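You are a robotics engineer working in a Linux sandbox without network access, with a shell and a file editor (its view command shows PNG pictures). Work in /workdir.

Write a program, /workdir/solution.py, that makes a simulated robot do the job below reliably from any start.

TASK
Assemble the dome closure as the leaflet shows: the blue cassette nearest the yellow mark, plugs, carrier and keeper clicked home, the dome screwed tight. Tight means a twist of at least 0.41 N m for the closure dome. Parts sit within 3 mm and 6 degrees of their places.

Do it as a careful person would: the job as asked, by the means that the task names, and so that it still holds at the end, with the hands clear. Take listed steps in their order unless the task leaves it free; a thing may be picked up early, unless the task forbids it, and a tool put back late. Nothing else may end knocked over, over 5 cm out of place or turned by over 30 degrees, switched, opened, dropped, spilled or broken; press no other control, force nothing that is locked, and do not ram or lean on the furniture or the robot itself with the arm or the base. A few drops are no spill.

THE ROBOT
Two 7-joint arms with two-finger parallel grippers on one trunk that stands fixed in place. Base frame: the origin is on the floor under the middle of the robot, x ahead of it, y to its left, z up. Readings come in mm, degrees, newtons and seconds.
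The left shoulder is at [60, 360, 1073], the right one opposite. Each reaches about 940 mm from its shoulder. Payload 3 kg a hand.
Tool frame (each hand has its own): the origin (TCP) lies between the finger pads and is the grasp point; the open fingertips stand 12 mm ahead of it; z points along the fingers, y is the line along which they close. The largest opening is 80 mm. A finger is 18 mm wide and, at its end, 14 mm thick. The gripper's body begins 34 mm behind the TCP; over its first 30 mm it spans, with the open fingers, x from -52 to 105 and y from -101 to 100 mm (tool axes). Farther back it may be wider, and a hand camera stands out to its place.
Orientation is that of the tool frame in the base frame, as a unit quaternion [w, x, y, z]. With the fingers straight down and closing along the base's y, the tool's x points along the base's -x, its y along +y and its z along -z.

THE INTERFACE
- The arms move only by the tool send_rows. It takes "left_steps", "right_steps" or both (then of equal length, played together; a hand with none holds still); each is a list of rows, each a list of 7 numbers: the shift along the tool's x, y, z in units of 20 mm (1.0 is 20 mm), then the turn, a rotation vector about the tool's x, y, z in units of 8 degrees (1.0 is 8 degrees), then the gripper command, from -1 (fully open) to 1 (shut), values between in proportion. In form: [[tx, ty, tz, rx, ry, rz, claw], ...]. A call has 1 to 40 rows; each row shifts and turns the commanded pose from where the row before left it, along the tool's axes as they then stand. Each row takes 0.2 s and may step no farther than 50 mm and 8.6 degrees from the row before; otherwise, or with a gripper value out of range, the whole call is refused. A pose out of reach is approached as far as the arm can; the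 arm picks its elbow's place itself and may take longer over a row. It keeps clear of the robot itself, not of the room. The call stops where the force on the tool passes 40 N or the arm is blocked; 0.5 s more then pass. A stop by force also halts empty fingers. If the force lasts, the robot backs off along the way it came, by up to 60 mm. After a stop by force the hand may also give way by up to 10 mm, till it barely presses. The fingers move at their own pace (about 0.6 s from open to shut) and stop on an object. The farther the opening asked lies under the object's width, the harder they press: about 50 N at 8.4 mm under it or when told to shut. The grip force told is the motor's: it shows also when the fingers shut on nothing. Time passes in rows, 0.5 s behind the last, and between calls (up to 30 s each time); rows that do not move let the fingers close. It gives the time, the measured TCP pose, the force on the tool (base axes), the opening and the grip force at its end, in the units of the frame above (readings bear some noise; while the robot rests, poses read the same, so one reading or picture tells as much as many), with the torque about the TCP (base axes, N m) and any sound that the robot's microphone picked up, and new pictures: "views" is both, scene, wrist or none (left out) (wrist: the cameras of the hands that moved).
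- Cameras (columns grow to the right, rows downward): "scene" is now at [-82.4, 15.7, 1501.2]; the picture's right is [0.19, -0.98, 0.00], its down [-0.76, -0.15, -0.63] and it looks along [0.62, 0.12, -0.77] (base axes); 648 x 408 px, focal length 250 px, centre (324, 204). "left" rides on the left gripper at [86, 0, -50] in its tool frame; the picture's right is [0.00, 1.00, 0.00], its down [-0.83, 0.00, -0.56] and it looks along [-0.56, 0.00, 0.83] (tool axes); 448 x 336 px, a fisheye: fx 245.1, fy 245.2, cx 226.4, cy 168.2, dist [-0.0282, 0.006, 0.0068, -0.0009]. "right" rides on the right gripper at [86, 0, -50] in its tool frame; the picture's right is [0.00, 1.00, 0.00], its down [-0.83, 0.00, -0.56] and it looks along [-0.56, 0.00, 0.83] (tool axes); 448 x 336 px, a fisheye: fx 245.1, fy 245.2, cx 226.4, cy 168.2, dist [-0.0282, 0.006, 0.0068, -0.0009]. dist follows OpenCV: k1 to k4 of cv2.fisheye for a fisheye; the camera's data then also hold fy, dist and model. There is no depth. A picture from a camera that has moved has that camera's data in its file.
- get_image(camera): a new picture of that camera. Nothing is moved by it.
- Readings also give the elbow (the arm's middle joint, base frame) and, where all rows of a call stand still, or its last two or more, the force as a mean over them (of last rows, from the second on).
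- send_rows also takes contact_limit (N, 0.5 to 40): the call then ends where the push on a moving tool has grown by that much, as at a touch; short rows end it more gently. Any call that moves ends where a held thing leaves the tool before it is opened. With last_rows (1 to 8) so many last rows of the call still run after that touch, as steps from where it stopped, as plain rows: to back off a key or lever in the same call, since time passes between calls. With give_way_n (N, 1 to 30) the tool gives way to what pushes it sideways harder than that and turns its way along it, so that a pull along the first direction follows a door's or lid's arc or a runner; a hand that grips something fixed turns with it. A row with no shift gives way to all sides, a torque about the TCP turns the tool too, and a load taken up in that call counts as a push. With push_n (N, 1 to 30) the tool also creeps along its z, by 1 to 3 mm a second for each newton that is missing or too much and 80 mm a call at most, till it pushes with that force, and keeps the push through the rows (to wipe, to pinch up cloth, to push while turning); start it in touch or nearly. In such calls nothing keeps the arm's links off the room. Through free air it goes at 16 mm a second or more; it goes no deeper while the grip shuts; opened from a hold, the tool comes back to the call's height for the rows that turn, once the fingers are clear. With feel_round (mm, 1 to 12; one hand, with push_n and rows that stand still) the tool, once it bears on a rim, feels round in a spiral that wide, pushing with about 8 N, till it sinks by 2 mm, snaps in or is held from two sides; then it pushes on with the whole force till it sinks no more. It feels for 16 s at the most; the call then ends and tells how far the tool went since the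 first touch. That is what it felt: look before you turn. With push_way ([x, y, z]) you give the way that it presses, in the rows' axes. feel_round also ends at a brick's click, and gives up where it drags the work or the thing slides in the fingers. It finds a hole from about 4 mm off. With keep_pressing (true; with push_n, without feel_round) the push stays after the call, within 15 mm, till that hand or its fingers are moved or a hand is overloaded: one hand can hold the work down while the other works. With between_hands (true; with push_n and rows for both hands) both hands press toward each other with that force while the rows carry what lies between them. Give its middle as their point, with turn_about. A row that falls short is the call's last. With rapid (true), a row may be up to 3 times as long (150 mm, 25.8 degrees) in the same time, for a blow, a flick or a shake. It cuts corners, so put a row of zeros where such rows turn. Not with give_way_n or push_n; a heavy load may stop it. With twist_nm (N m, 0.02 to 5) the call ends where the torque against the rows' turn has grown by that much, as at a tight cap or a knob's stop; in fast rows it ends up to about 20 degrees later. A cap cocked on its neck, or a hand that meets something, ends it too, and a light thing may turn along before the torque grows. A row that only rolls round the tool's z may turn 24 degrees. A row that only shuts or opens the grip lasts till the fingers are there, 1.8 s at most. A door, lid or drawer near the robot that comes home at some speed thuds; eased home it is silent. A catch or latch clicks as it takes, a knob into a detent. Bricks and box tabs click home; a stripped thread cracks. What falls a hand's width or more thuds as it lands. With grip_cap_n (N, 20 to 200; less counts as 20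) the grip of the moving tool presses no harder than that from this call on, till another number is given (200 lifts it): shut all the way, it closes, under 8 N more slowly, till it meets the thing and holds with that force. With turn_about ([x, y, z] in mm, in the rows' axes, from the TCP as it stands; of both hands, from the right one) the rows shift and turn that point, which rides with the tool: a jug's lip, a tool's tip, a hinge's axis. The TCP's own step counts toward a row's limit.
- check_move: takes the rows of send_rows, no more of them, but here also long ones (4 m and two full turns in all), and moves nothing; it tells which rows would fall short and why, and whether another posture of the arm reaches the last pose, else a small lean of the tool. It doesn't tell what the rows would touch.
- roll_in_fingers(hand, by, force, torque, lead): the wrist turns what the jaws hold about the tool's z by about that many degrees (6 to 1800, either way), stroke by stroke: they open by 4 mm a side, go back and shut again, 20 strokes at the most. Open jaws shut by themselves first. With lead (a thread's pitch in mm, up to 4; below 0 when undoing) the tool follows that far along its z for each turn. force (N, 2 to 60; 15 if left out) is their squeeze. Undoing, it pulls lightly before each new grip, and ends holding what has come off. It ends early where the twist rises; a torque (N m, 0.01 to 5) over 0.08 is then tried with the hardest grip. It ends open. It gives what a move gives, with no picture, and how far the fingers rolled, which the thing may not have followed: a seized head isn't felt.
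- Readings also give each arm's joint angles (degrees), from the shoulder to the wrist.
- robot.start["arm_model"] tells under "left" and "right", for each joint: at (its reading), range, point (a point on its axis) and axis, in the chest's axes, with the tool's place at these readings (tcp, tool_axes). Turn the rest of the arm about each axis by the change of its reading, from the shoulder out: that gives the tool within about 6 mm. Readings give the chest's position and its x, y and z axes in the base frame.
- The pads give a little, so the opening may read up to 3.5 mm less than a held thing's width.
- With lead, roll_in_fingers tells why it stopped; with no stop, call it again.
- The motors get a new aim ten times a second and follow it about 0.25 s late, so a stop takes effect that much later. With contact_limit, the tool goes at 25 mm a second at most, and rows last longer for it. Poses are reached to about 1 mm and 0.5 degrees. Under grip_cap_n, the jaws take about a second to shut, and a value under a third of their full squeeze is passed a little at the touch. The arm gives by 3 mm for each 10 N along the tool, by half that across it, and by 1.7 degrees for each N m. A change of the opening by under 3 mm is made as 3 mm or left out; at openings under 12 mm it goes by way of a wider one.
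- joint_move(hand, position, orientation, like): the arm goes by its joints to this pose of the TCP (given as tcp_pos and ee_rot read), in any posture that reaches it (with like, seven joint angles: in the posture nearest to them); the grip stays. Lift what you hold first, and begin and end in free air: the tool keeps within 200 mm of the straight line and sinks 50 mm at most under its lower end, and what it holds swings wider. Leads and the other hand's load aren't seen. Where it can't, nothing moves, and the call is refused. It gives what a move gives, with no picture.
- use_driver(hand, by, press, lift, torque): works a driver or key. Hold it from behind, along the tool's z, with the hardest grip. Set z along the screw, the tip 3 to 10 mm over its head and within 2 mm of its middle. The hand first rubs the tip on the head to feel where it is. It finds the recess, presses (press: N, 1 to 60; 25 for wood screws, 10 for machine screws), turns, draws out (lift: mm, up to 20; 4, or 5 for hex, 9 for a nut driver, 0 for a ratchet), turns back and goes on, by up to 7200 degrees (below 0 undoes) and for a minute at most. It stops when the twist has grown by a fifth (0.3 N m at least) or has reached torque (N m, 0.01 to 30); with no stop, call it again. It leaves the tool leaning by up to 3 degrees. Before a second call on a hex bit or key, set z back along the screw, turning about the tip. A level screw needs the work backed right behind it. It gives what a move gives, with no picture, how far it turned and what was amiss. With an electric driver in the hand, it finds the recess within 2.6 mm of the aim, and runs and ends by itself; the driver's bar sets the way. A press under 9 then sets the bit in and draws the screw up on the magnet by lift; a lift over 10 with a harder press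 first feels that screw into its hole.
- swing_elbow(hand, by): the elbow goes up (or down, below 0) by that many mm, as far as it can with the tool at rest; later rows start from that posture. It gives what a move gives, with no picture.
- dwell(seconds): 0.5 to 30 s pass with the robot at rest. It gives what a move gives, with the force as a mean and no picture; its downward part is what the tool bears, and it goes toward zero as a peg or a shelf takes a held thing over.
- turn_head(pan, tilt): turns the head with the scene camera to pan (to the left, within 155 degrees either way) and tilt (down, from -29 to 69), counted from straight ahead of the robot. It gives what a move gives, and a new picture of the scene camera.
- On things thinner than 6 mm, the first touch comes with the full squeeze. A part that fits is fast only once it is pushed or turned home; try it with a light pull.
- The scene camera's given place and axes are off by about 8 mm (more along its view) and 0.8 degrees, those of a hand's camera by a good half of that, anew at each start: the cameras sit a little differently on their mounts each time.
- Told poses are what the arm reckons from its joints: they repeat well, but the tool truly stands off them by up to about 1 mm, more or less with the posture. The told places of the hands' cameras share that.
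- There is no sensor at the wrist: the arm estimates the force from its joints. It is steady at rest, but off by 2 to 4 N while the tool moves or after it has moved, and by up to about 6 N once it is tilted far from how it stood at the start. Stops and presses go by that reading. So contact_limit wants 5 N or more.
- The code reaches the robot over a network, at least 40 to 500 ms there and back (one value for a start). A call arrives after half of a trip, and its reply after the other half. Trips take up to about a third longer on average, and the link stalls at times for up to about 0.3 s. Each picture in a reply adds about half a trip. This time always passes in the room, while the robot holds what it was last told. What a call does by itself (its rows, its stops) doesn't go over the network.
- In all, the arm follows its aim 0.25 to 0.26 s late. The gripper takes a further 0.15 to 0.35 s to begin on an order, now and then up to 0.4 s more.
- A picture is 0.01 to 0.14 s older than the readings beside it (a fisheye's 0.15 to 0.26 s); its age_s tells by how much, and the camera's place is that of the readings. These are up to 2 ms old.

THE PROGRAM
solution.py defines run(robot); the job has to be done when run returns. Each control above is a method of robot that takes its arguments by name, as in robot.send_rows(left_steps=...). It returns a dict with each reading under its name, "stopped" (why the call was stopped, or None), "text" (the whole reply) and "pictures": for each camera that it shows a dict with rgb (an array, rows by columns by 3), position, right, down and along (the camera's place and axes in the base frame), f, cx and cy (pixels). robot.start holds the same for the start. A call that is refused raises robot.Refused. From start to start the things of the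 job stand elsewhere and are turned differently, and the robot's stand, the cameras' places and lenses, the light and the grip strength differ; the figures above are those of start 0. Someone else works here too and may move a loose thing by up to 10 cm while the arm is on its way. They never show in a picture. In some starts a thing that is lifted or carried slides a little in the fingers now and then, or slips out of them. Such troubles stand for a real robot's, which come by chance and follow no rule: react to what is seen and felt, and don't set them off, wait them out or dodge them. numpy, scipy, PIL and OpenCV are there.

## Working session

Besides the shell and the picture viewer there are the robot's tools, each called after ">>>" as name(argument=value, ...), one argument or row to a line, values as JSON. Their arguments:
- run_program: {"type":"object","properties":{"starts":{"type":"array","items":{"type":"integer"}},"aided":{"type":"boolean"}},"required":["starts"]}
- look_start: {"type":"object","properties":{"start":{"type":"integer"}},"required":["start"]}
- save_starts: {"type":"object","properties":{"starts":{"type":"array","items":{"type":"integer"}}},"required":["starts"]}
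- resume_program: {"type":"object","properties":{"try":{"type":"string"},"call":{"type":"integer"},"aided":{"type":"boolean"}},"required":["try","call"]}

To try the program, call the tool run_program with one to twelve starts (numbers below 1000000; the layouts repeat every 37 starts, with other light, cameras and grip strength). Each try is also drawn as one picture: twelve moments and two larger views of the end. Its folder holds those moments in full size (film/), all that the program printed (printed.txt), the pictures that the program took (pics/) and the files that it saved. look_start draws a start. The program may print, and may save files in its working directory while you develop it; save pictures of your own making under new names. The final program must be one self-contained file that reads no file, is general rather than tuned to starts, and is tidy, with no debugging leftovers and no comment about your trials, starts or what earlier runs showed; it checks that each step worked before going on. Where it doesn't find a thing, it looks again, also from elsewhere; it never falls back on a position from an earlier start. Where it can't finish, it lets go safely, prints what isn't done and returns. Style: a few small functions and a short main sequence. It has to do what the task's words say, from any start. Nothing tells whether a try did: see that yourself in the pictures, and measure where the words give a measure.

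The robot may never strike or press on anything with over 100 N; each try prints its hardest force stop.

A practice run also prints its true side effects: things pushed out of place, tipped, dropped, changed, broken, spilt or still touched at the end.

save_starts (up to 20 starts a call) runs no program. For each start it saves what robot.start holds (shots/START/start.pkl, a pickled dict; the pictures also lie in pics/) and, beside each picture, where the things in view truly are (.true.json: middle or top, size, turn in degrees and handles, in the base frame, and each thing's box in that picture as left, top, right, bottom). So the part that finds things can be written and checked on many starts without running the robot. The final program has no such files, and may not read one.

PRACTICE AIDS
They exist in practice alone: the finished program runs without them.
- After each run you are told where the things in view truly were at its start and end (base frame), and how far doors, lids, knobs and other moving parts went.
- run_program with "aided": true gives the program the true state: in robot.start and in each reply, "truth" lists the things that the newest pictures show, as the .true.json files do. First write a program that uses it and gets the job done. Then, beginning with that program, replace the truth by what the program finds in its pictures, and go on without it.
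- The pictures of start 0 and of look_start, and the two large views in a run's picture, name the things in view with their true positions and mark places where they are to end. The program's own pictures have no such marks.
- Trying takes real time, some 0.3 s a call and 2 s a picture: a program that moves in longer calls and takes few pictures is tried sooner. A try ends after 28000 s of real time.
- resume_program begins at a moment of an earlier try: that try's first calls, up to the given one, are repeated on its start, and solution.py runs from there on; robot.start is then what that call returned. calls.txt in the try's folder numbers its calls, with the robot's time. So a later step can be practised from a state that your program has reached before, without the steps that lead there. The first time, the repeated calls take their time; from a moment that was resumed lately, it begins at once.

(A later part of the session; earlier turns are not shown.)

View /tmp/a.png

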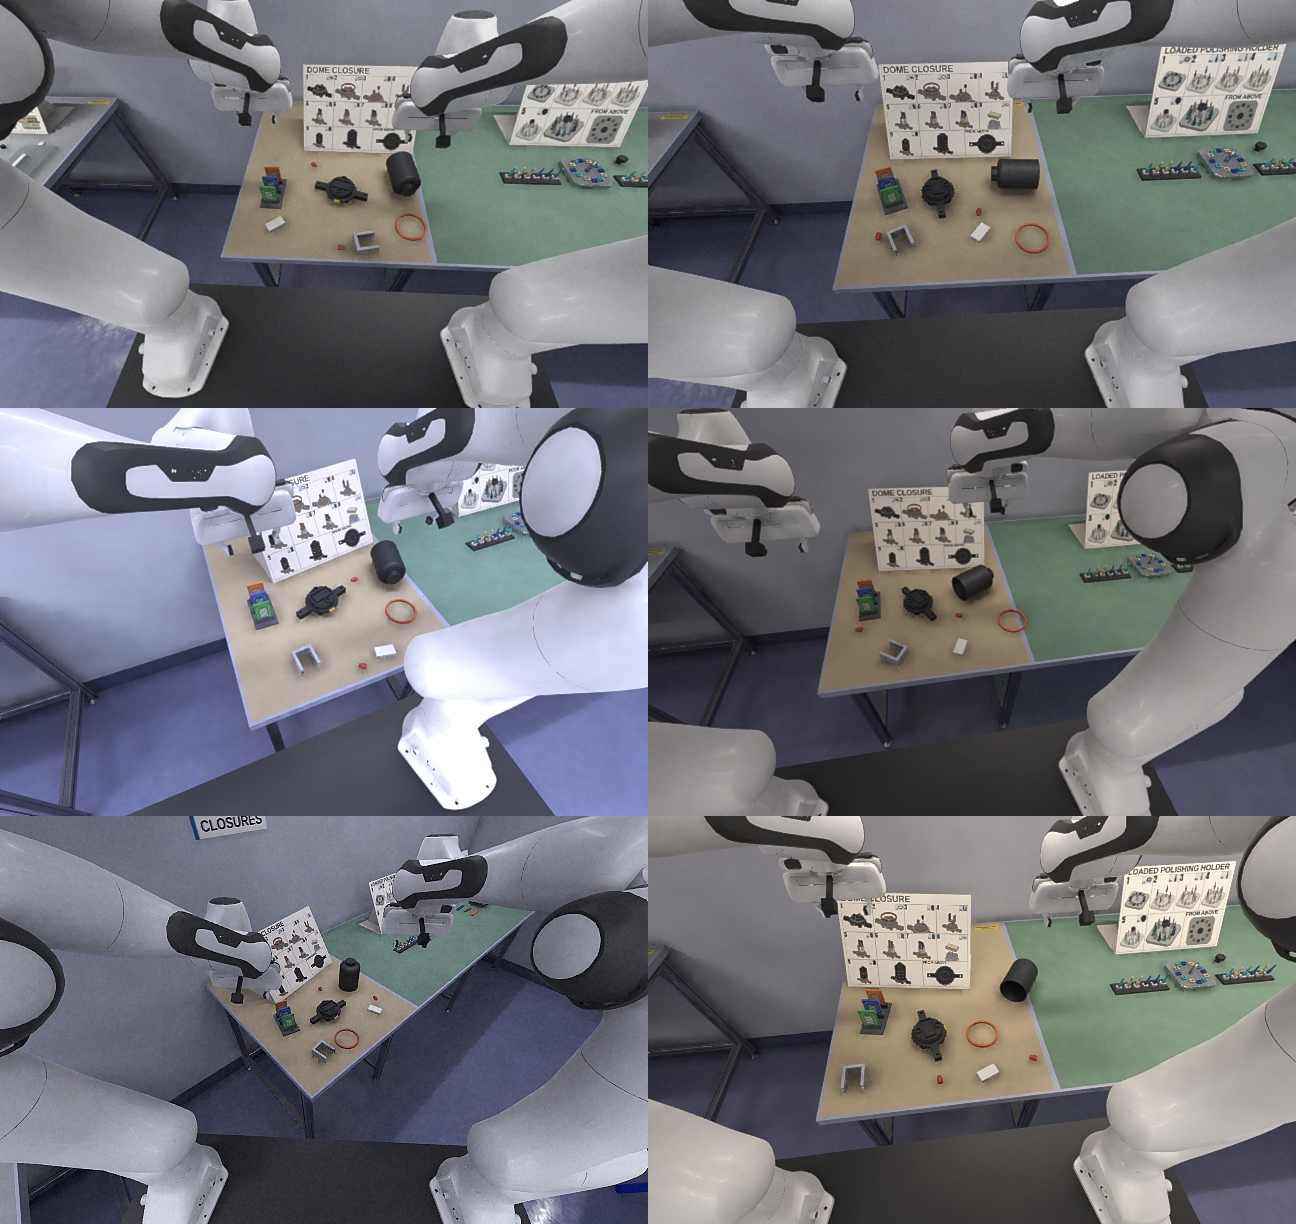

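```bash
mkdir -p /workdir/dev; cd /workdir/dev; cat > lib0.py <<'E'
import numpy as np, cv2, pickle
from scipy.spatial.transform import Rotation as Rot

def unit(v):
    v=np.asarray(v,float); return v/np.linalg.norm(v)
def rot(axis,deg): return Rot.from_rotvec(unit(axis)*np.radians(deg)).as_matrix()
def quat2R(q): return Rot.from_quat([q[1],q[2],q[3],q[0]]).as_matrix()
def R2quat(R):
    q=Rot.from_matrix(R).as_quat(); return [q[3],q[0],q[1],q[2]]
DOWN=np.diag([-1.,1,-1])
def down(yaw): return rot([0,0,1],yaw)@DOWN
CAMP=np.array([86,0,-50.]); CAMR=np.array([[0,1,0],[-0.828,0,-0.561],[-0.561,0,0.828]]).T
class Bot:
    def __init__(s,robot):
        s.r=robot; s.last=robot.start; s.claw={'left':-1,'right':-1}; s.n=0; s.log=[]
    def pose(s,h): return np.array(s.last[h+'_tcp_pos']),quat2R(s.last[h+'_ee_rot'])
    def rows(s,h,p,R,step=45,turn=8):
        p0,R0=s.pose(h)
        rv=Rot.from_matrix(R0.T@R).as_rotvec()
        n=int(max(1,np.ceil(np.linalg.norm(p-p0)/step),np.ceil(np.degrees(np.linalg.norm(rv))/turn)))
        out=[]; Rc=R0
        for i in range(n):
            out.append([*(Rc.T@(p-p0)/n/20),*(np.degrees(rv)/n/8),s.claw[h]])
            Rc=Rc@Rot.from_rotvec(rv/n).as_matrix()
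        return [[float(x) for x in r] for r in out]
    def move(s,h,p,R=None,step=45,turn=8,**k):
        if R is None: R=s.pose(h)[1]
        p=np.asarray(p,float)
        rows=s.rows(h,p,R,step,turn)
        for i in range(0,len(rows),40):
            s.last=s.r.send_rows(**{h+'_steps':rows[i:i+40]},**k)
            if s.last['stopped']: break
        p1,R1=s.pose(h)
        print('move',h,p.round(1),'err',(p1-p).round(1),round(np.degrees(Rot.from_matrix(R1.T@R).magnitude()),1),'F',s.last[h+'_contact_force'],'J',s.last[h+'_joint angles'],s.last['stopped'])
        return s.last
    def grip(s,h,w,**k):
        s.claw[h]=float(np.clip(1-w/40,-1,1))
        s.last=s.r.send_rows(**{h+'_steps':[[0,0,0,0,0,0,s.claw[h]]]},**k)
        print('grip',h,w,s.last[h+'_width'],s.last[h+'_grip_force'])
        return s.last
    def snap(s,h,tag=''):
        r=s.r.get_image(camera=h)
        pic=r['pictures'][h]
        s.log.append(dict(tag=tag,hand=h,pic=pic,truth=r.get('truth'),state={k:v for k,v in s.last.items() if k not in('pictures',)}))
        return pic
    def save(s):
        pickle.dump(s.log,open('log.pkl','wb'))
    def cam_at(s,h,target,dist,az,el,roll=0):
        # camera looks at target from direction (az, el)
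        a=-np.array([np.cos(np.radians(el))*np.cos(np.radians(az)),np.cos(np.radians(el))*np.sin(np.radians(az)),np.sin(np.radians(el))])
        right=np.array([np.sin(np.radians(az)),-np.cos(np.radians(az)),0])
        C=np.array([right,np.cross(a,right),a]).T
        R=C@CAMR.T
        R=Rot.from_matrix(R).as_matrix()
        return np.asarray(target,float)-a*dist-R@CAMP,R
E
cat > e1.py <<'E'
def run(robot):
    b=Bot(robot)
    print(robot.start['truth'])
    L=np.array([800,29,873.])
    b.move('right',[450,-350,1100],DOWN)
    for dy,dz in [(100,50),(0,50),(-100,50),(-100,-40),(0,-40),(100,-40)]:
        t=L+[dz*0.5-20,dy,dz]
        p,R=b.cam_at('left',t,190,180,35)
        print(p,R.round(2))
        b.move('left',p,R)
        b.snap('left','leaf')
    b.save()
E
cat lib0.py e1.py > ../solution.py
```

```text
(no output)
```

>>> run_program(
  starts=[16],
  aided=true,
)

```text
start 16: the program ran to its end; ended at 12 s after 13 calls; force stops 0; side effects: none; picture: runs/004_start16/film.png
truly, at the start (base frame, mm): closure base middle [542.0, 72.0, 766.0], turned -171.0 degrees; blue splice cassette middle [545.0, 219.0, 788.0], turned -71.0 degrees; orange splice cassette middle [585.0, 232.0, 788.0], turned -71.0 degrees; green splice cassette middle [505.0, 205.0, 788.0], turned -71.0 degrees; sealing ring middle [369.0, -199.0, 744.0], turned 35.0 degrees; port plug middle [395.0, 240.0, 748.0], turned 172.0 degrees; port plug middle [464.0, -52.0, 748.0], turned 168.0 degrees; cassette carrier middle [376.0, 172.0, 755.0], turned -65.0 degrees; cassette keeper middle [392.0, -52.0, 747.0], turned 142.0 degrees; closure dome middle [577.0, -169.0, 787.0], turned -4.0 degrees; slotted stand middle [545.0, 219.0, 753.0],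 turned -71.0 degrees; leaflet middle [800.0, 29.0, 873.0], turned -91.0 degrees
truly, at the end (base frame, mm): closure base middle [542.0, 72.0, 766.0], turned -171.0 degrees; blue splice cassette middle [545.0, 219.0, 788.0], turned -71.0 degrees; orange splice cassette middle [585.0, 232.0, 788.0], turned -71.0 degrees; green splice cassette middle [505.0, 205.0, 788.0], turned -71.0 degrees; sealing ring middle [369.0, -199.0, 744.0], turned 35.0 degrees; port plug middle [395.0, 240.0, 748.0], turned 172.0 degrees; port plug middle [464.0, -52.0, 748.0], turned 168.0 degrees; cassette carrier middle [376.0, 172.0, 755.0], turned -65.0 degrees; cassette keeper middle [392.0, -52.0, 747.0], turned 142.0 degrees; closure dome middle [577.0, -169.0, 787.0], turned -4.0 degrees; leaflet middle [800.0, 29.0, 873.0], turned -91.0 degrees; slotted stand middle [545.0, 219.0, 753.0], turned -71.0 degrees
ntre': [395.0, 240.0, 748.0], 'size': [16.0, 16.0, 22.0], 'yaw': 172.0, 'tilt': 90, 'foot_top_z': [740.0, 756.0]}, {'name': 'port plug', 'centre': [464.0, -52.0, 748.0], 'size': [16.0, 16.0, 22.0], 'yaw': 168.0, 'tilt': 90, 'foot_top_z': [740.0, 756.0]}, {'name': 'cassette carrier', 'centre': [376.0, 172.0, 755.0], 'size': [58.0, 30.0, 68.0], 'yaw': -65.0, 'tilt': 90, 'foot_top_z': [740.0, 770.0]}, {'name': 'cassette keeper', 'centre': [392.0, -52.0, 747.0], 'size': [56.0, 31.0, 14.0], 'yaw': 142.0, 'tilt': 0, 'foot_top_z': [740.0, 754.0]}, {'name': 'closure dome', 'centre': [577.0, -169.0, 787.0], 'size': [94.0, 94.0, 144.0], 'yaw': -4.0, 'tilt': 90, 'foot_top_z': [733.0, 841.0]}, {'name': 'slotted stand', 'centre': [545.0, 219.0, 753.0], 'size': [72.0, 128.0, 26.0], 'yaw': -71.0, 'tilt': 0, 'foot_top_z': [740.0, 766.0]}, {'name': 'leaflet', 'centre': [800.0, 29.0, 873.0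], 'size': [420.0, 193.0, 265.0], 'yaw': -91.0, 'tilt': 0, 'foot_top_z': [740.0, 1005.0]}]
move right [ 450. -350. 1100.] err [-0.9  0.  -0.5] 0.3 F [0.9, -0.4, -0.6] J [4.9, -29.5, -3.2, 143.7, -1.5, 65.6, 2.8] None
[ 747.53425732  129.         1015.91610311] [[-0.93  0.    0.36]
 [ 0.    1.   -0.  ]
 [-0.36  0.   -0.93]]
move left [ 747.5  129.  1015.9] err [ 0.2 -0.6  1.1] 0.3 F [0.4, -1.5, 0.5] J [13.6, 25.2, 6.6, 98.1, -15.8, 38.4, 30.1] None
[ 747.53425732   29.         1015.91610311] [[-0.93  0.    0.36]
 [ 0.    1.   -0.  ]
 [-0.36  0.   -0.93]]
move left [ 747.5   29.  1015.9] err [ 0.1  0.1 -1.1] 0.4 F [0.0, -1.2, -1.1] J [21.7, 32.3, 6.6, 86.8, -18.5, 43.2, 38.2] None
[ 747.53425732  -71.         1015.91610311] [[-0.93  0.    0.36]
 [ 0.    1.   -0.  ]
 [-0.36  0.   -0.93]]
move left [ 747.5  -71.  1015.9] err [-0.   0.3  1.5] 0.3 F [-0.5, -1.1, -1.7] J [30.0, 43.7, 6.3, 67.0, -19.9, 53.3, 43.4] None
[702.53425732 -71.         925.91610311] [[-0.93  0.    0.36]
 [ 0.    1.   -0.  ]
 [-0.36  0.   -0.93]]
move left [702.5 -71.  925.9] err [-0.4 -0.3 -1.5] 0.4 F [0.5, -0.8, -0.9] J [32.3, 41.6, 4.0, 84.0, -23.5, 39.4, 51.5] None
[702.53425732  29.         925.91610311] [[-0.93  0.    0.36]
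 [ 0.    1.   -0.  ]
 [-0.36  0.   -0.93]]
move left [702.5  29.  925.9] err [ 0.3 -0.7  0.6] 0.2 F [0.2, -1.3, -0.1] J [24.5, 32.3, 3.9, 100.2, -22.6, 30.8, 45.0] None
[702.53425732 129.         925.91610311] [[-0.93  0.    0.36]
 [ 0.    1.   -0.  ]
 [-0.36  0.   -0.93]]
move left [702.5 129.  925.9] err [-0.5  0.6  0.2] 0.3 F [1.0, -0.7, 0.0] J [15.9, 25.9, 3.9, 111.6, -20.5, 24.0, 36.5] None
```

```bash
cd /workdir; ls -R runs/004_start16; python3 - <<'E'
import pickle,cv2,numpy as np
L=pickle.load(open('runs/004_start16/log.pkl','rb'))
ims=[cv2.resize(l['pic']['rgb'][::-1,::-1,::-1],None,fx=1.5,fy=1.5,interpolation=cv2.INTER_CUBIC) for l in L]
im=np.vstack([np.hstack(ims[i:i+2]) for i in (0,2,4)])
cv2.imwrite('/tmp/a.png',im)
E
```

```text
runs/004_start16:
calls.txt
film
film.png
log.pkl
pics
printed.txt
solution.py

runs/004_start16/film:
00_0s.png
01_0s.png
02_7s.png
03_7s.png
04_7s.png
05_7s.png
06_12s.png
07_12s.png
08_12s.png
09_12s.png
10_12s.png
11_12s.png

runs/004_start16/pics:
000_left.json
000_left.png
000_right.json
000_right.png
000_scene.json
000_scene.png
003_left.json
003_left.png
005_left.json
005_left.png
008_left.json
008_left.png
010_left.json
010_left.png
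012_left.json
012_left.png
014_left.json
014_left.png
```

View /tmp/a.png

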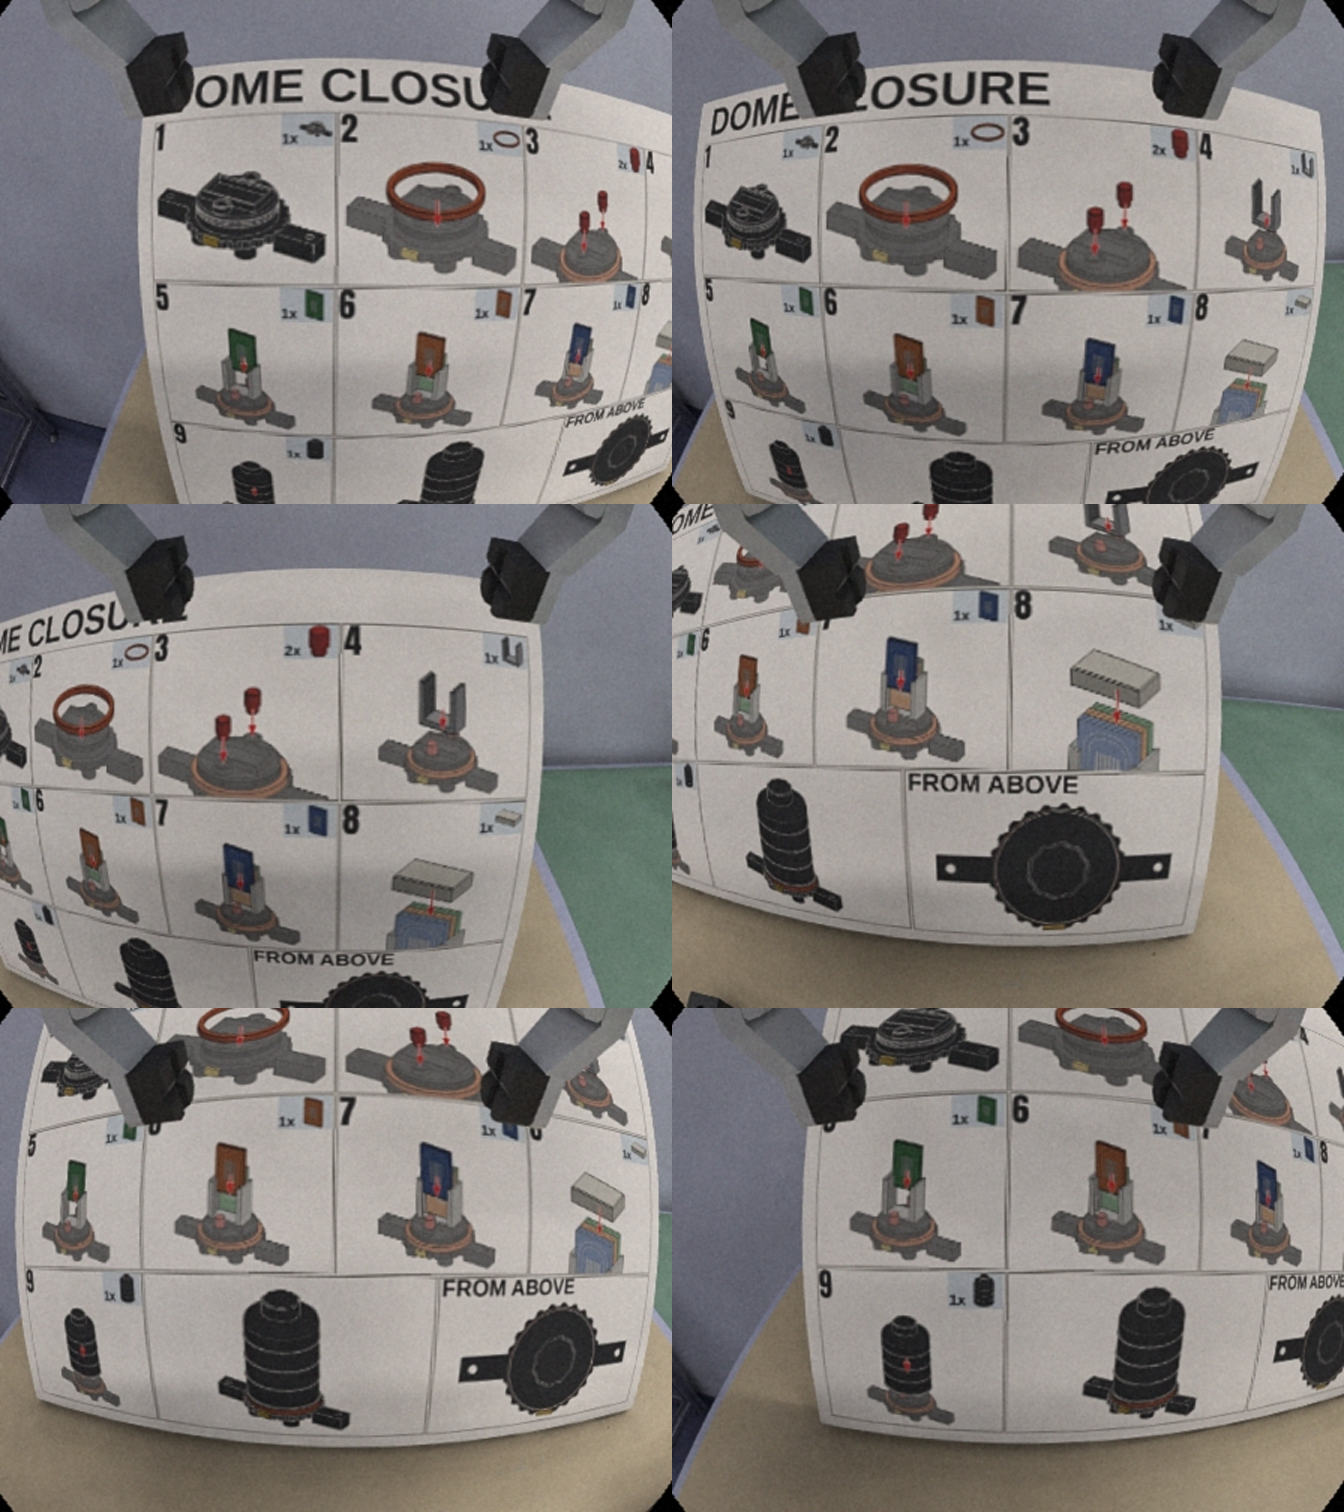

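```bash
cd /workdir/dev; cat > e2.py <<'E'
def run(robot):
    b=Bot(robot)
    T={}
    for t in robot.start['truth']: T.setdefault(t['name'],[]).append(t)
    b.move('right',[400,-450,1100],DOWN)
    def look(h,t,d,az,el,tag):
        p,R=b.cam_at(h,t,d,az,el)
        print(tag,p.round(),R[:,2].round(2))
        p0,_=b.pose(h)
        if np.linalg.norm(p0[:2]-p[:2])>60:
            b.move(h,[p0[0],p0[1],max(p0[2],900)])
            b.move(h,[p[0],p[1],max(p[2],900)],R)
        b.move(h,p,R)
        b.snap(h,tag)
    for dy,dz,tag in [(150,60,'l1'),(50,60,'l2'),(-50,60,'l3'),(-150,60,'l4'),(-150,-20,'l8'),(-50,-20,'l7')]:
        p,R=b.cam_at('left',np.array([800,29,873.])+[dz*0.5-20,dy,dz],140,180,35)
        b.move('left',p,R); b.snap('left',tag)
    b.move('left',[600,50,950],DOWN)
    B=np.array([542,72,790.])
    for az,el,d in [(180,90,130),(180,55,140),(120,55,140),(240,55,140),(270,45,150),(100,60,130)]:
        look('left',B,d,az,el,'base')
    C=np.array([376,172,760.])
    for az,el,d in [(180,90,120),(205,55,130),(115,55,130),(295,55,130)]:
        look('left',C,d,az,el,'carrier')
    look('left',[395,240,748],110,180,70,'plug')
    look('left',[395,240,748],120,270,60,'plug')
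    S=np.array([545,219,800.])
    for az,el,d in [(200,90,130),(200,50,140),(110,55,140)]:
        look('left',S,d,az,el,'stand')
    b.move('left',[450,400,1000],DOWN)
    look('right',[392,-52,750],120,180,80,'keeper')
    look('right',[392,-52,750],130,230,50,'keeper')
    look('right',[464,-52,750],110,180,70,'plug')
    look('right',[369,-199,745],130,180,90,'ring')
    look('right',[369,-199,745],140,180,55,'ring')
    look('right',[577,-169,800],190,180,90,'dome')
    look('right',[577,-169,800],200,266,45,'dome')
    look('right',[577,-169,800],200,100,50,'dome')
    b.save()
E
cat lib0.py e2.py > ../solution.py
cat > /workdir/dev/sheet.py <<'E'
import pickle,cv2,numpy as np,sys
L=pickle.load(open(sys.argv[1],'rb'))
idx=eval(sys.argv[2]); sc=float(sys.argv[3]) if len(sys.argv)>3 else 1.5
nc=int(sys.argv[4]) if len(sys.argv)>4 else 2
g=float(sys.argv[5]) if len(sys.argv)>5 else 0.7
ims=[]
for i in idx:
    im=L[i]['pic']['rgb'][::-1,::-1,::-1]
    im=cv2.resize(im,None,fx=sc,fy=sc,interpolation=cv2.INTER_CUBIC)
    im=(255*(im/255.)**g).astype(np.uint8)
    cv2.putText(im,f"{i} {L[i]['tag']}",(5,20),0,0.6,(0,255,255),2)
    ims.append(im)
while len(ims)%nc: ims.append(ims[0]*0)
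cv2.imwrite('/tmp/a.png',np.vstack([np.hstack(ims[i:i+nc]) for i in range(0,len(ims),nc)]))
E
```

```text
(no output)
```

>>> run_program(
  starts=[16],
  aided=true,
)

```text
start 16: the program ran to its end; ended at 100 s after 83 calls; force stops 0; side effects: none; picture: runs/005_start16/film.png
truly, at the start (base frame, mm): closure base middle [542.0, 72.0, 766.0], turned -171.0 degrees; blue splice cassette middle [545.0, 219.0, 788.0], turned -71.0 degrees; orange splice cassette middle [585.0, 232.0, 788.0], turned -71.0 degrees; green splice cassette middle [505.0, 205.0, 788.0], turned -71.0 degrees; sealing ring middle [369.0, -199.0, 744.0], turned 35.0 degrees; port plug middle [395.0, 240.0, 748.0], turned 172.0 degrees; port plug middle [464.0, -52.0, 748.0], turned 168.0 degrees; cassette carrier middle [376.0, 172.0, 755.0], turned -65.0 degrees; cassette keeper middle [392.0, -52.0, 747.0], turned 142.0 degrees; closure dome middle [577.0, -169.0, 787.0], turned -4.0 degrees; slotted stand middle [545.0, 219.0, 753.0], turned -71.0 degrees; leaflet middle [800.0, 29.0, 873.0], turned -91.0 degrees
truly, at the end (base frame, mm): closure base middle [542.0, 72.0, 766.0], turned -171.0 degrees; blue splice cassette middle [545.0, 219.0, 788.0], turned -71.0 degrees; orange splice cassette middle [585.0, 232.0, 788.0], turned -71.0 degrees; green splice cassette middle [505.0, 205.0, 788.0], turned -71.0 degrees; sealing ring middle [369.0, -199.0, 744.0], turned 35.0 degrees; port plug middle [395.0, 240.0, 748.0], turned 172.0 degrees; port plug middle [464.0, -52.0, 748.0], turned 168.0 degrees; cassette carrier middle [376.0, 172.0, 755.0], turned -65.0 degrees; cassette keeper middle [392.0, -52.0, 747.0], turned 142.0 degrees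; closure dome middle [577.0, -169.0, 787.0], turned -4.0 degrees; slotted stand middle [545.0, 219.0, 753.0], turned -71.0 degrees; leaflet middle [800.0, 29.0, 873.0], turned -91.0 degrees
6, 9.5, 46.9, 27.6] None
keeper [397. -47. 809.] [ 0.07  0.08 -0.99]
move right [396.6 -46.6 808.7] err [-0.7 -0.1  0. ] 0.4 F [1.2, -2.2, -3.6] J [26.8, 16.9, 12.9, 147.9, -15.6, 9.7, 3.9] None
plug [498. -52. 784.] [-0.24  0.   -0.97]
move right [395.9 -46.7 900. ] err [ 0.8  0.6 -0.1] 0.0 F [1.9, -2.1, -3.1] J [19.6, 1.0, 23.2, 149.1, 0.9, 23.8, -8.1] None
move right [497.6 -52.  900. ] err [ 0.4 -0.7 -0.4] 0.2 F [1.1, -1.8, -1.1] J [18.1, 18.1, 15.4, 120.5, 3.4, 54.1, 31.0] None
move right [497.6 -52.  783.9] err [-0.5  0.2 -0.1] 0.4 F [1.0, -1.6, -0.3] J [19.7, 32.1, 13.5, 119.9, 0.9, 40.9, 31.2] None
ring [ 412. -199.  785.] [-0.56  0.   -0.83]
move right [497.1 -51.8 900. ] err [-0.1  0.2  0.5] 0.2 F [2.8, -0.1, -3.0] J [18.0, 17.9, 15.6, 120.8, 4.0, 53.8, 30.7] None
move right [ 412.2 -199.   900. ] err [-0.5  0.5  0.4] 0.2 F [2.6, -0.6, -1.0] J [7.9, 7.6, 11.8, 135.4, 10.4, 69.8, 13.7] None
move right [ 412.2 -199.   785.4] err [-0.5 -0.8 -0.7] 0.3 F [3.6, -3.2, 0.3] J [8.8, 24.1, 10.8, 134.4, 8.3, 54.8, 13.2] None
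ring [ 375. -199.  811.] [ 0.02 -0.   -1.  ]
move right [ 375.5 -199.   811. ] err [-0.2  0.2  0.3] 0.5 F [1.7, 0.0, -1.7] J [19.5, 5.5, 5.9, 163.9, -8.8, 9.9, 34.2] None
dome [ 620. -169.  900.] [-0.56  0.   -0.83]
move right [ 375.3 -198.8  900. ] err [-0.2 -0.4 -1. ] 0.2 F [2.3, -0.7, -2.3] J [19.5, -14.3, 8.7, 164.9, 2.7, 28.5, 25.7] None
move right [ 620.2 -169.   900.4] err [-0.3  0.7  0.6] 0.2 F [2.8, -0.1, -1.6] J [13.2, 39.4, 3.4, 84.4, 7.1, 89.2, 14.1] None
move right [ 620.2 -169.   900.4] err [-0.1 -0.3 -0.4] 0.2 F [3.1, 0.3, -1.9] J [13.2, 39.2, 3.3, 84.9, 7.1, 88.7, 14.0] None
dome [ 574. -216.  909.] [ 0.01  0.19 -0.98]
move right [ 620.1 -169.3  900. ] err [0. 0. 0.] 0.0 F [3.1, 0.3, -1.9] J [13.2, 39.2, 3.3, 84.9, 7.1, 88.7, 14.0] None
move right [ 573.7 -216.4  908.6] err [ 0.1 -0.1  0.3] 0.4 F [1.3, -0.2, -2.4] J [-3.6, 11.0, 17.6, 132.8, 12.2, 33.8, -82.4] None
move right [ 573.7 -216.4  908.6] err [-0.3  0.5  0.4] 0.5 F [2.2, -1.0, -2.7] J [-3.9, 11.1, 17.8, 132.6, 13.0, 34.5, -82.9] None
dome [ 570. -132.  912.] [ 0.02 -0.1  -0.99]
move right [ 573.4 -215.9  909. ] err [0.  0.1 0. ] 0.0 F [2.2, -1.1, -2.7] J [-3.9, 11.1, 17.8, 132.6, 13.0, 34.5, -82.9] None
move right [ 570.4 -131.7  912.3] err [ 0.1 -0.1 -1.2] 0.5 F [2.2, -2.1, -2.5] J [31.0, 15.5, -5.8, 123.4, -6.4, 43.2, 110.2] None
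move right [ 570.4 -131.7  912.3] err [-0.   0.1  0.6] 0.4 F [1.8, -2.3, -2.9] J [30.9, 15.1, -5.7, 124.0, -6.3, 42.4, 109.9] None
```

```bash
cd /workdir; python3 dev/sheet.py runs/005_start16/log.pkl "range(6)" 1.6 2 1; cp /tmp/a.png /tmp/a1.png;  python3 dev/sheet.py runs/005_start16/log.pkl "range(6,12)" 1.6 2 0.6; cp /tmp/a.png /tmp/a2.png
```

```text
(no output)
```

View /tmp/a1.png

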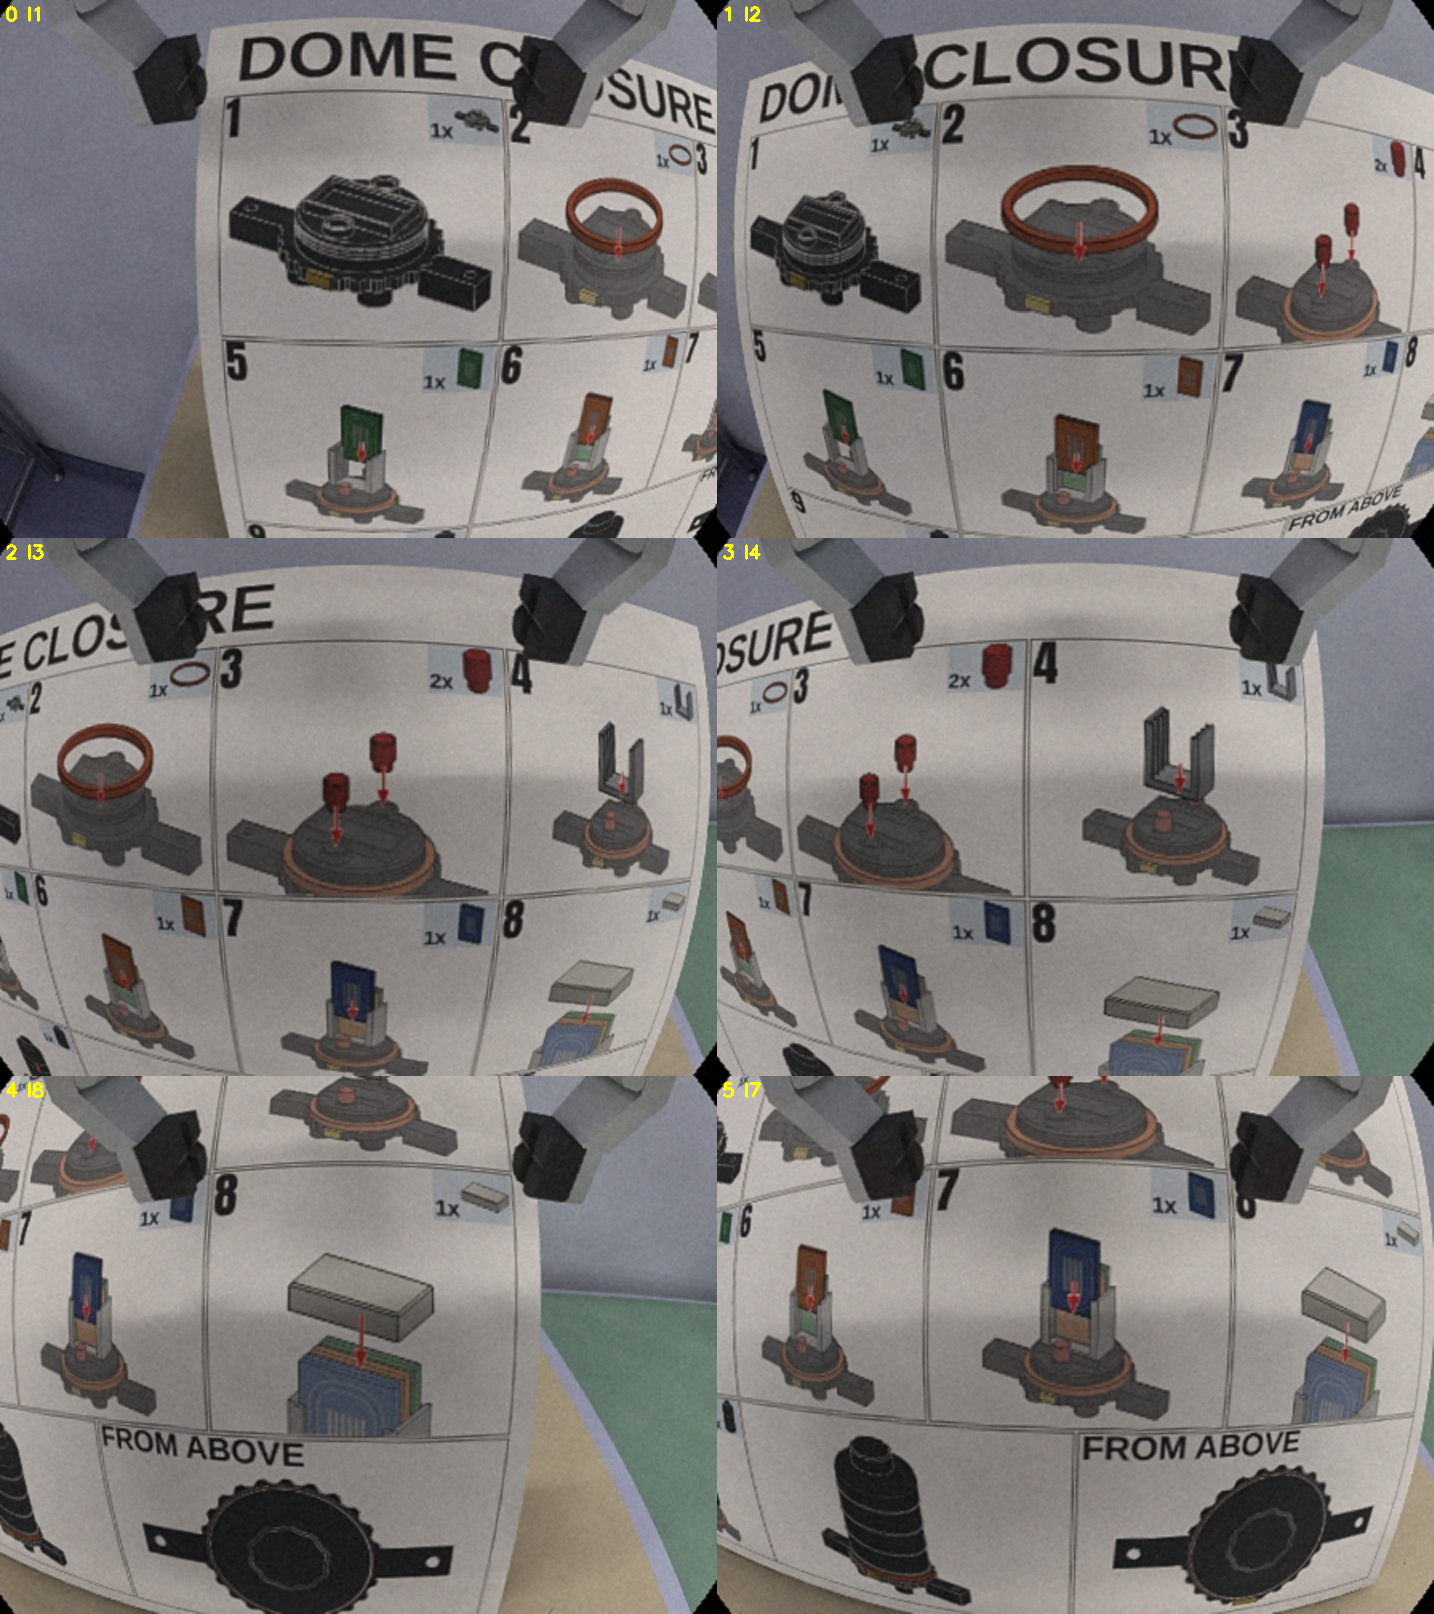

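View /tmp/a2.png

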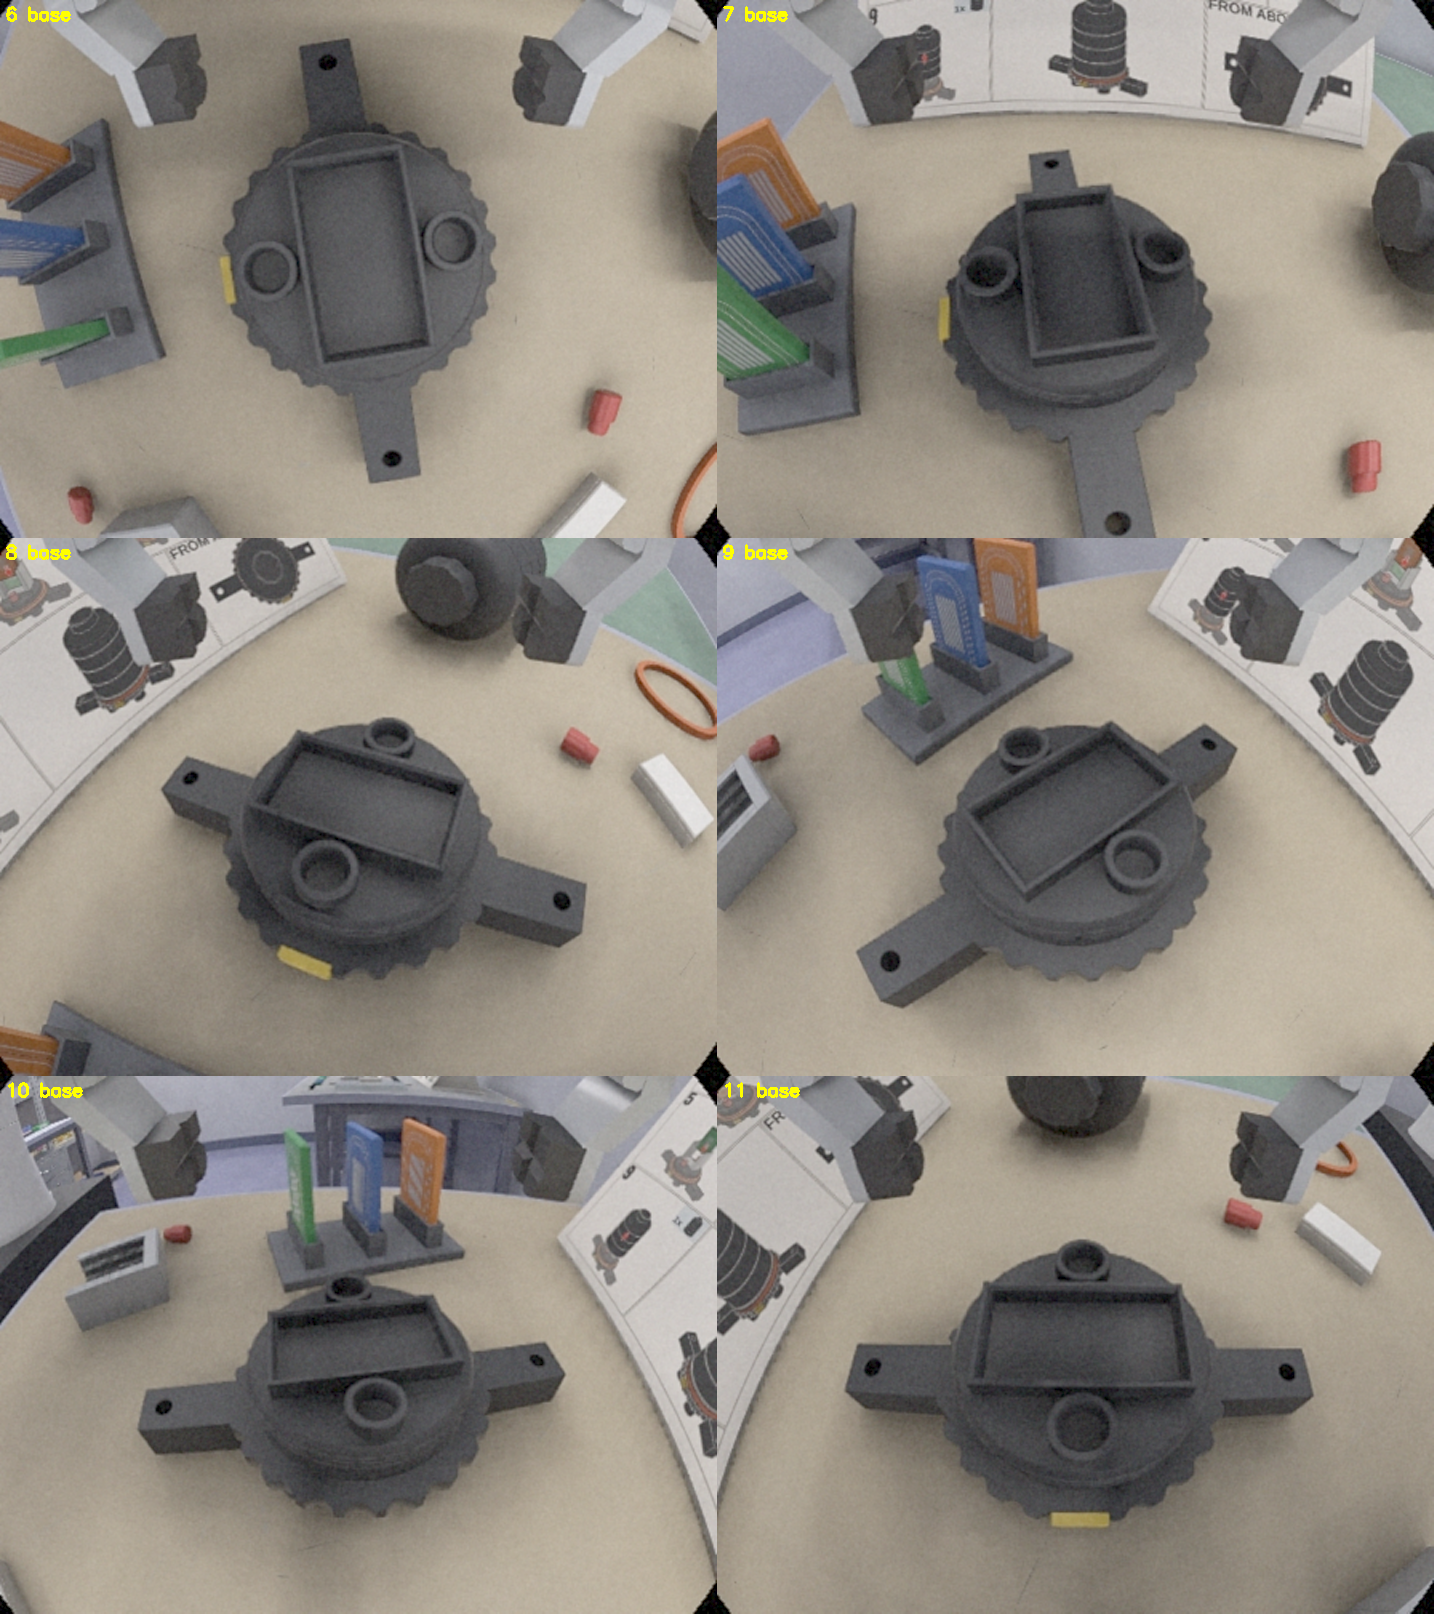

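```bash
cd /workdir; python3 dev/sheet.py runs/005_start16/log.pkl "range(12,21)" 1.2 3 0.8; cp /tmp/a.png /tmp/a1.png;  python3 dev/sheet.py runs/005_start16/log.pkl "range(21,29)" 1.2 3 0.7; cp /tmp/a.png /tmp/a2.png
```

```text
(no output)
```

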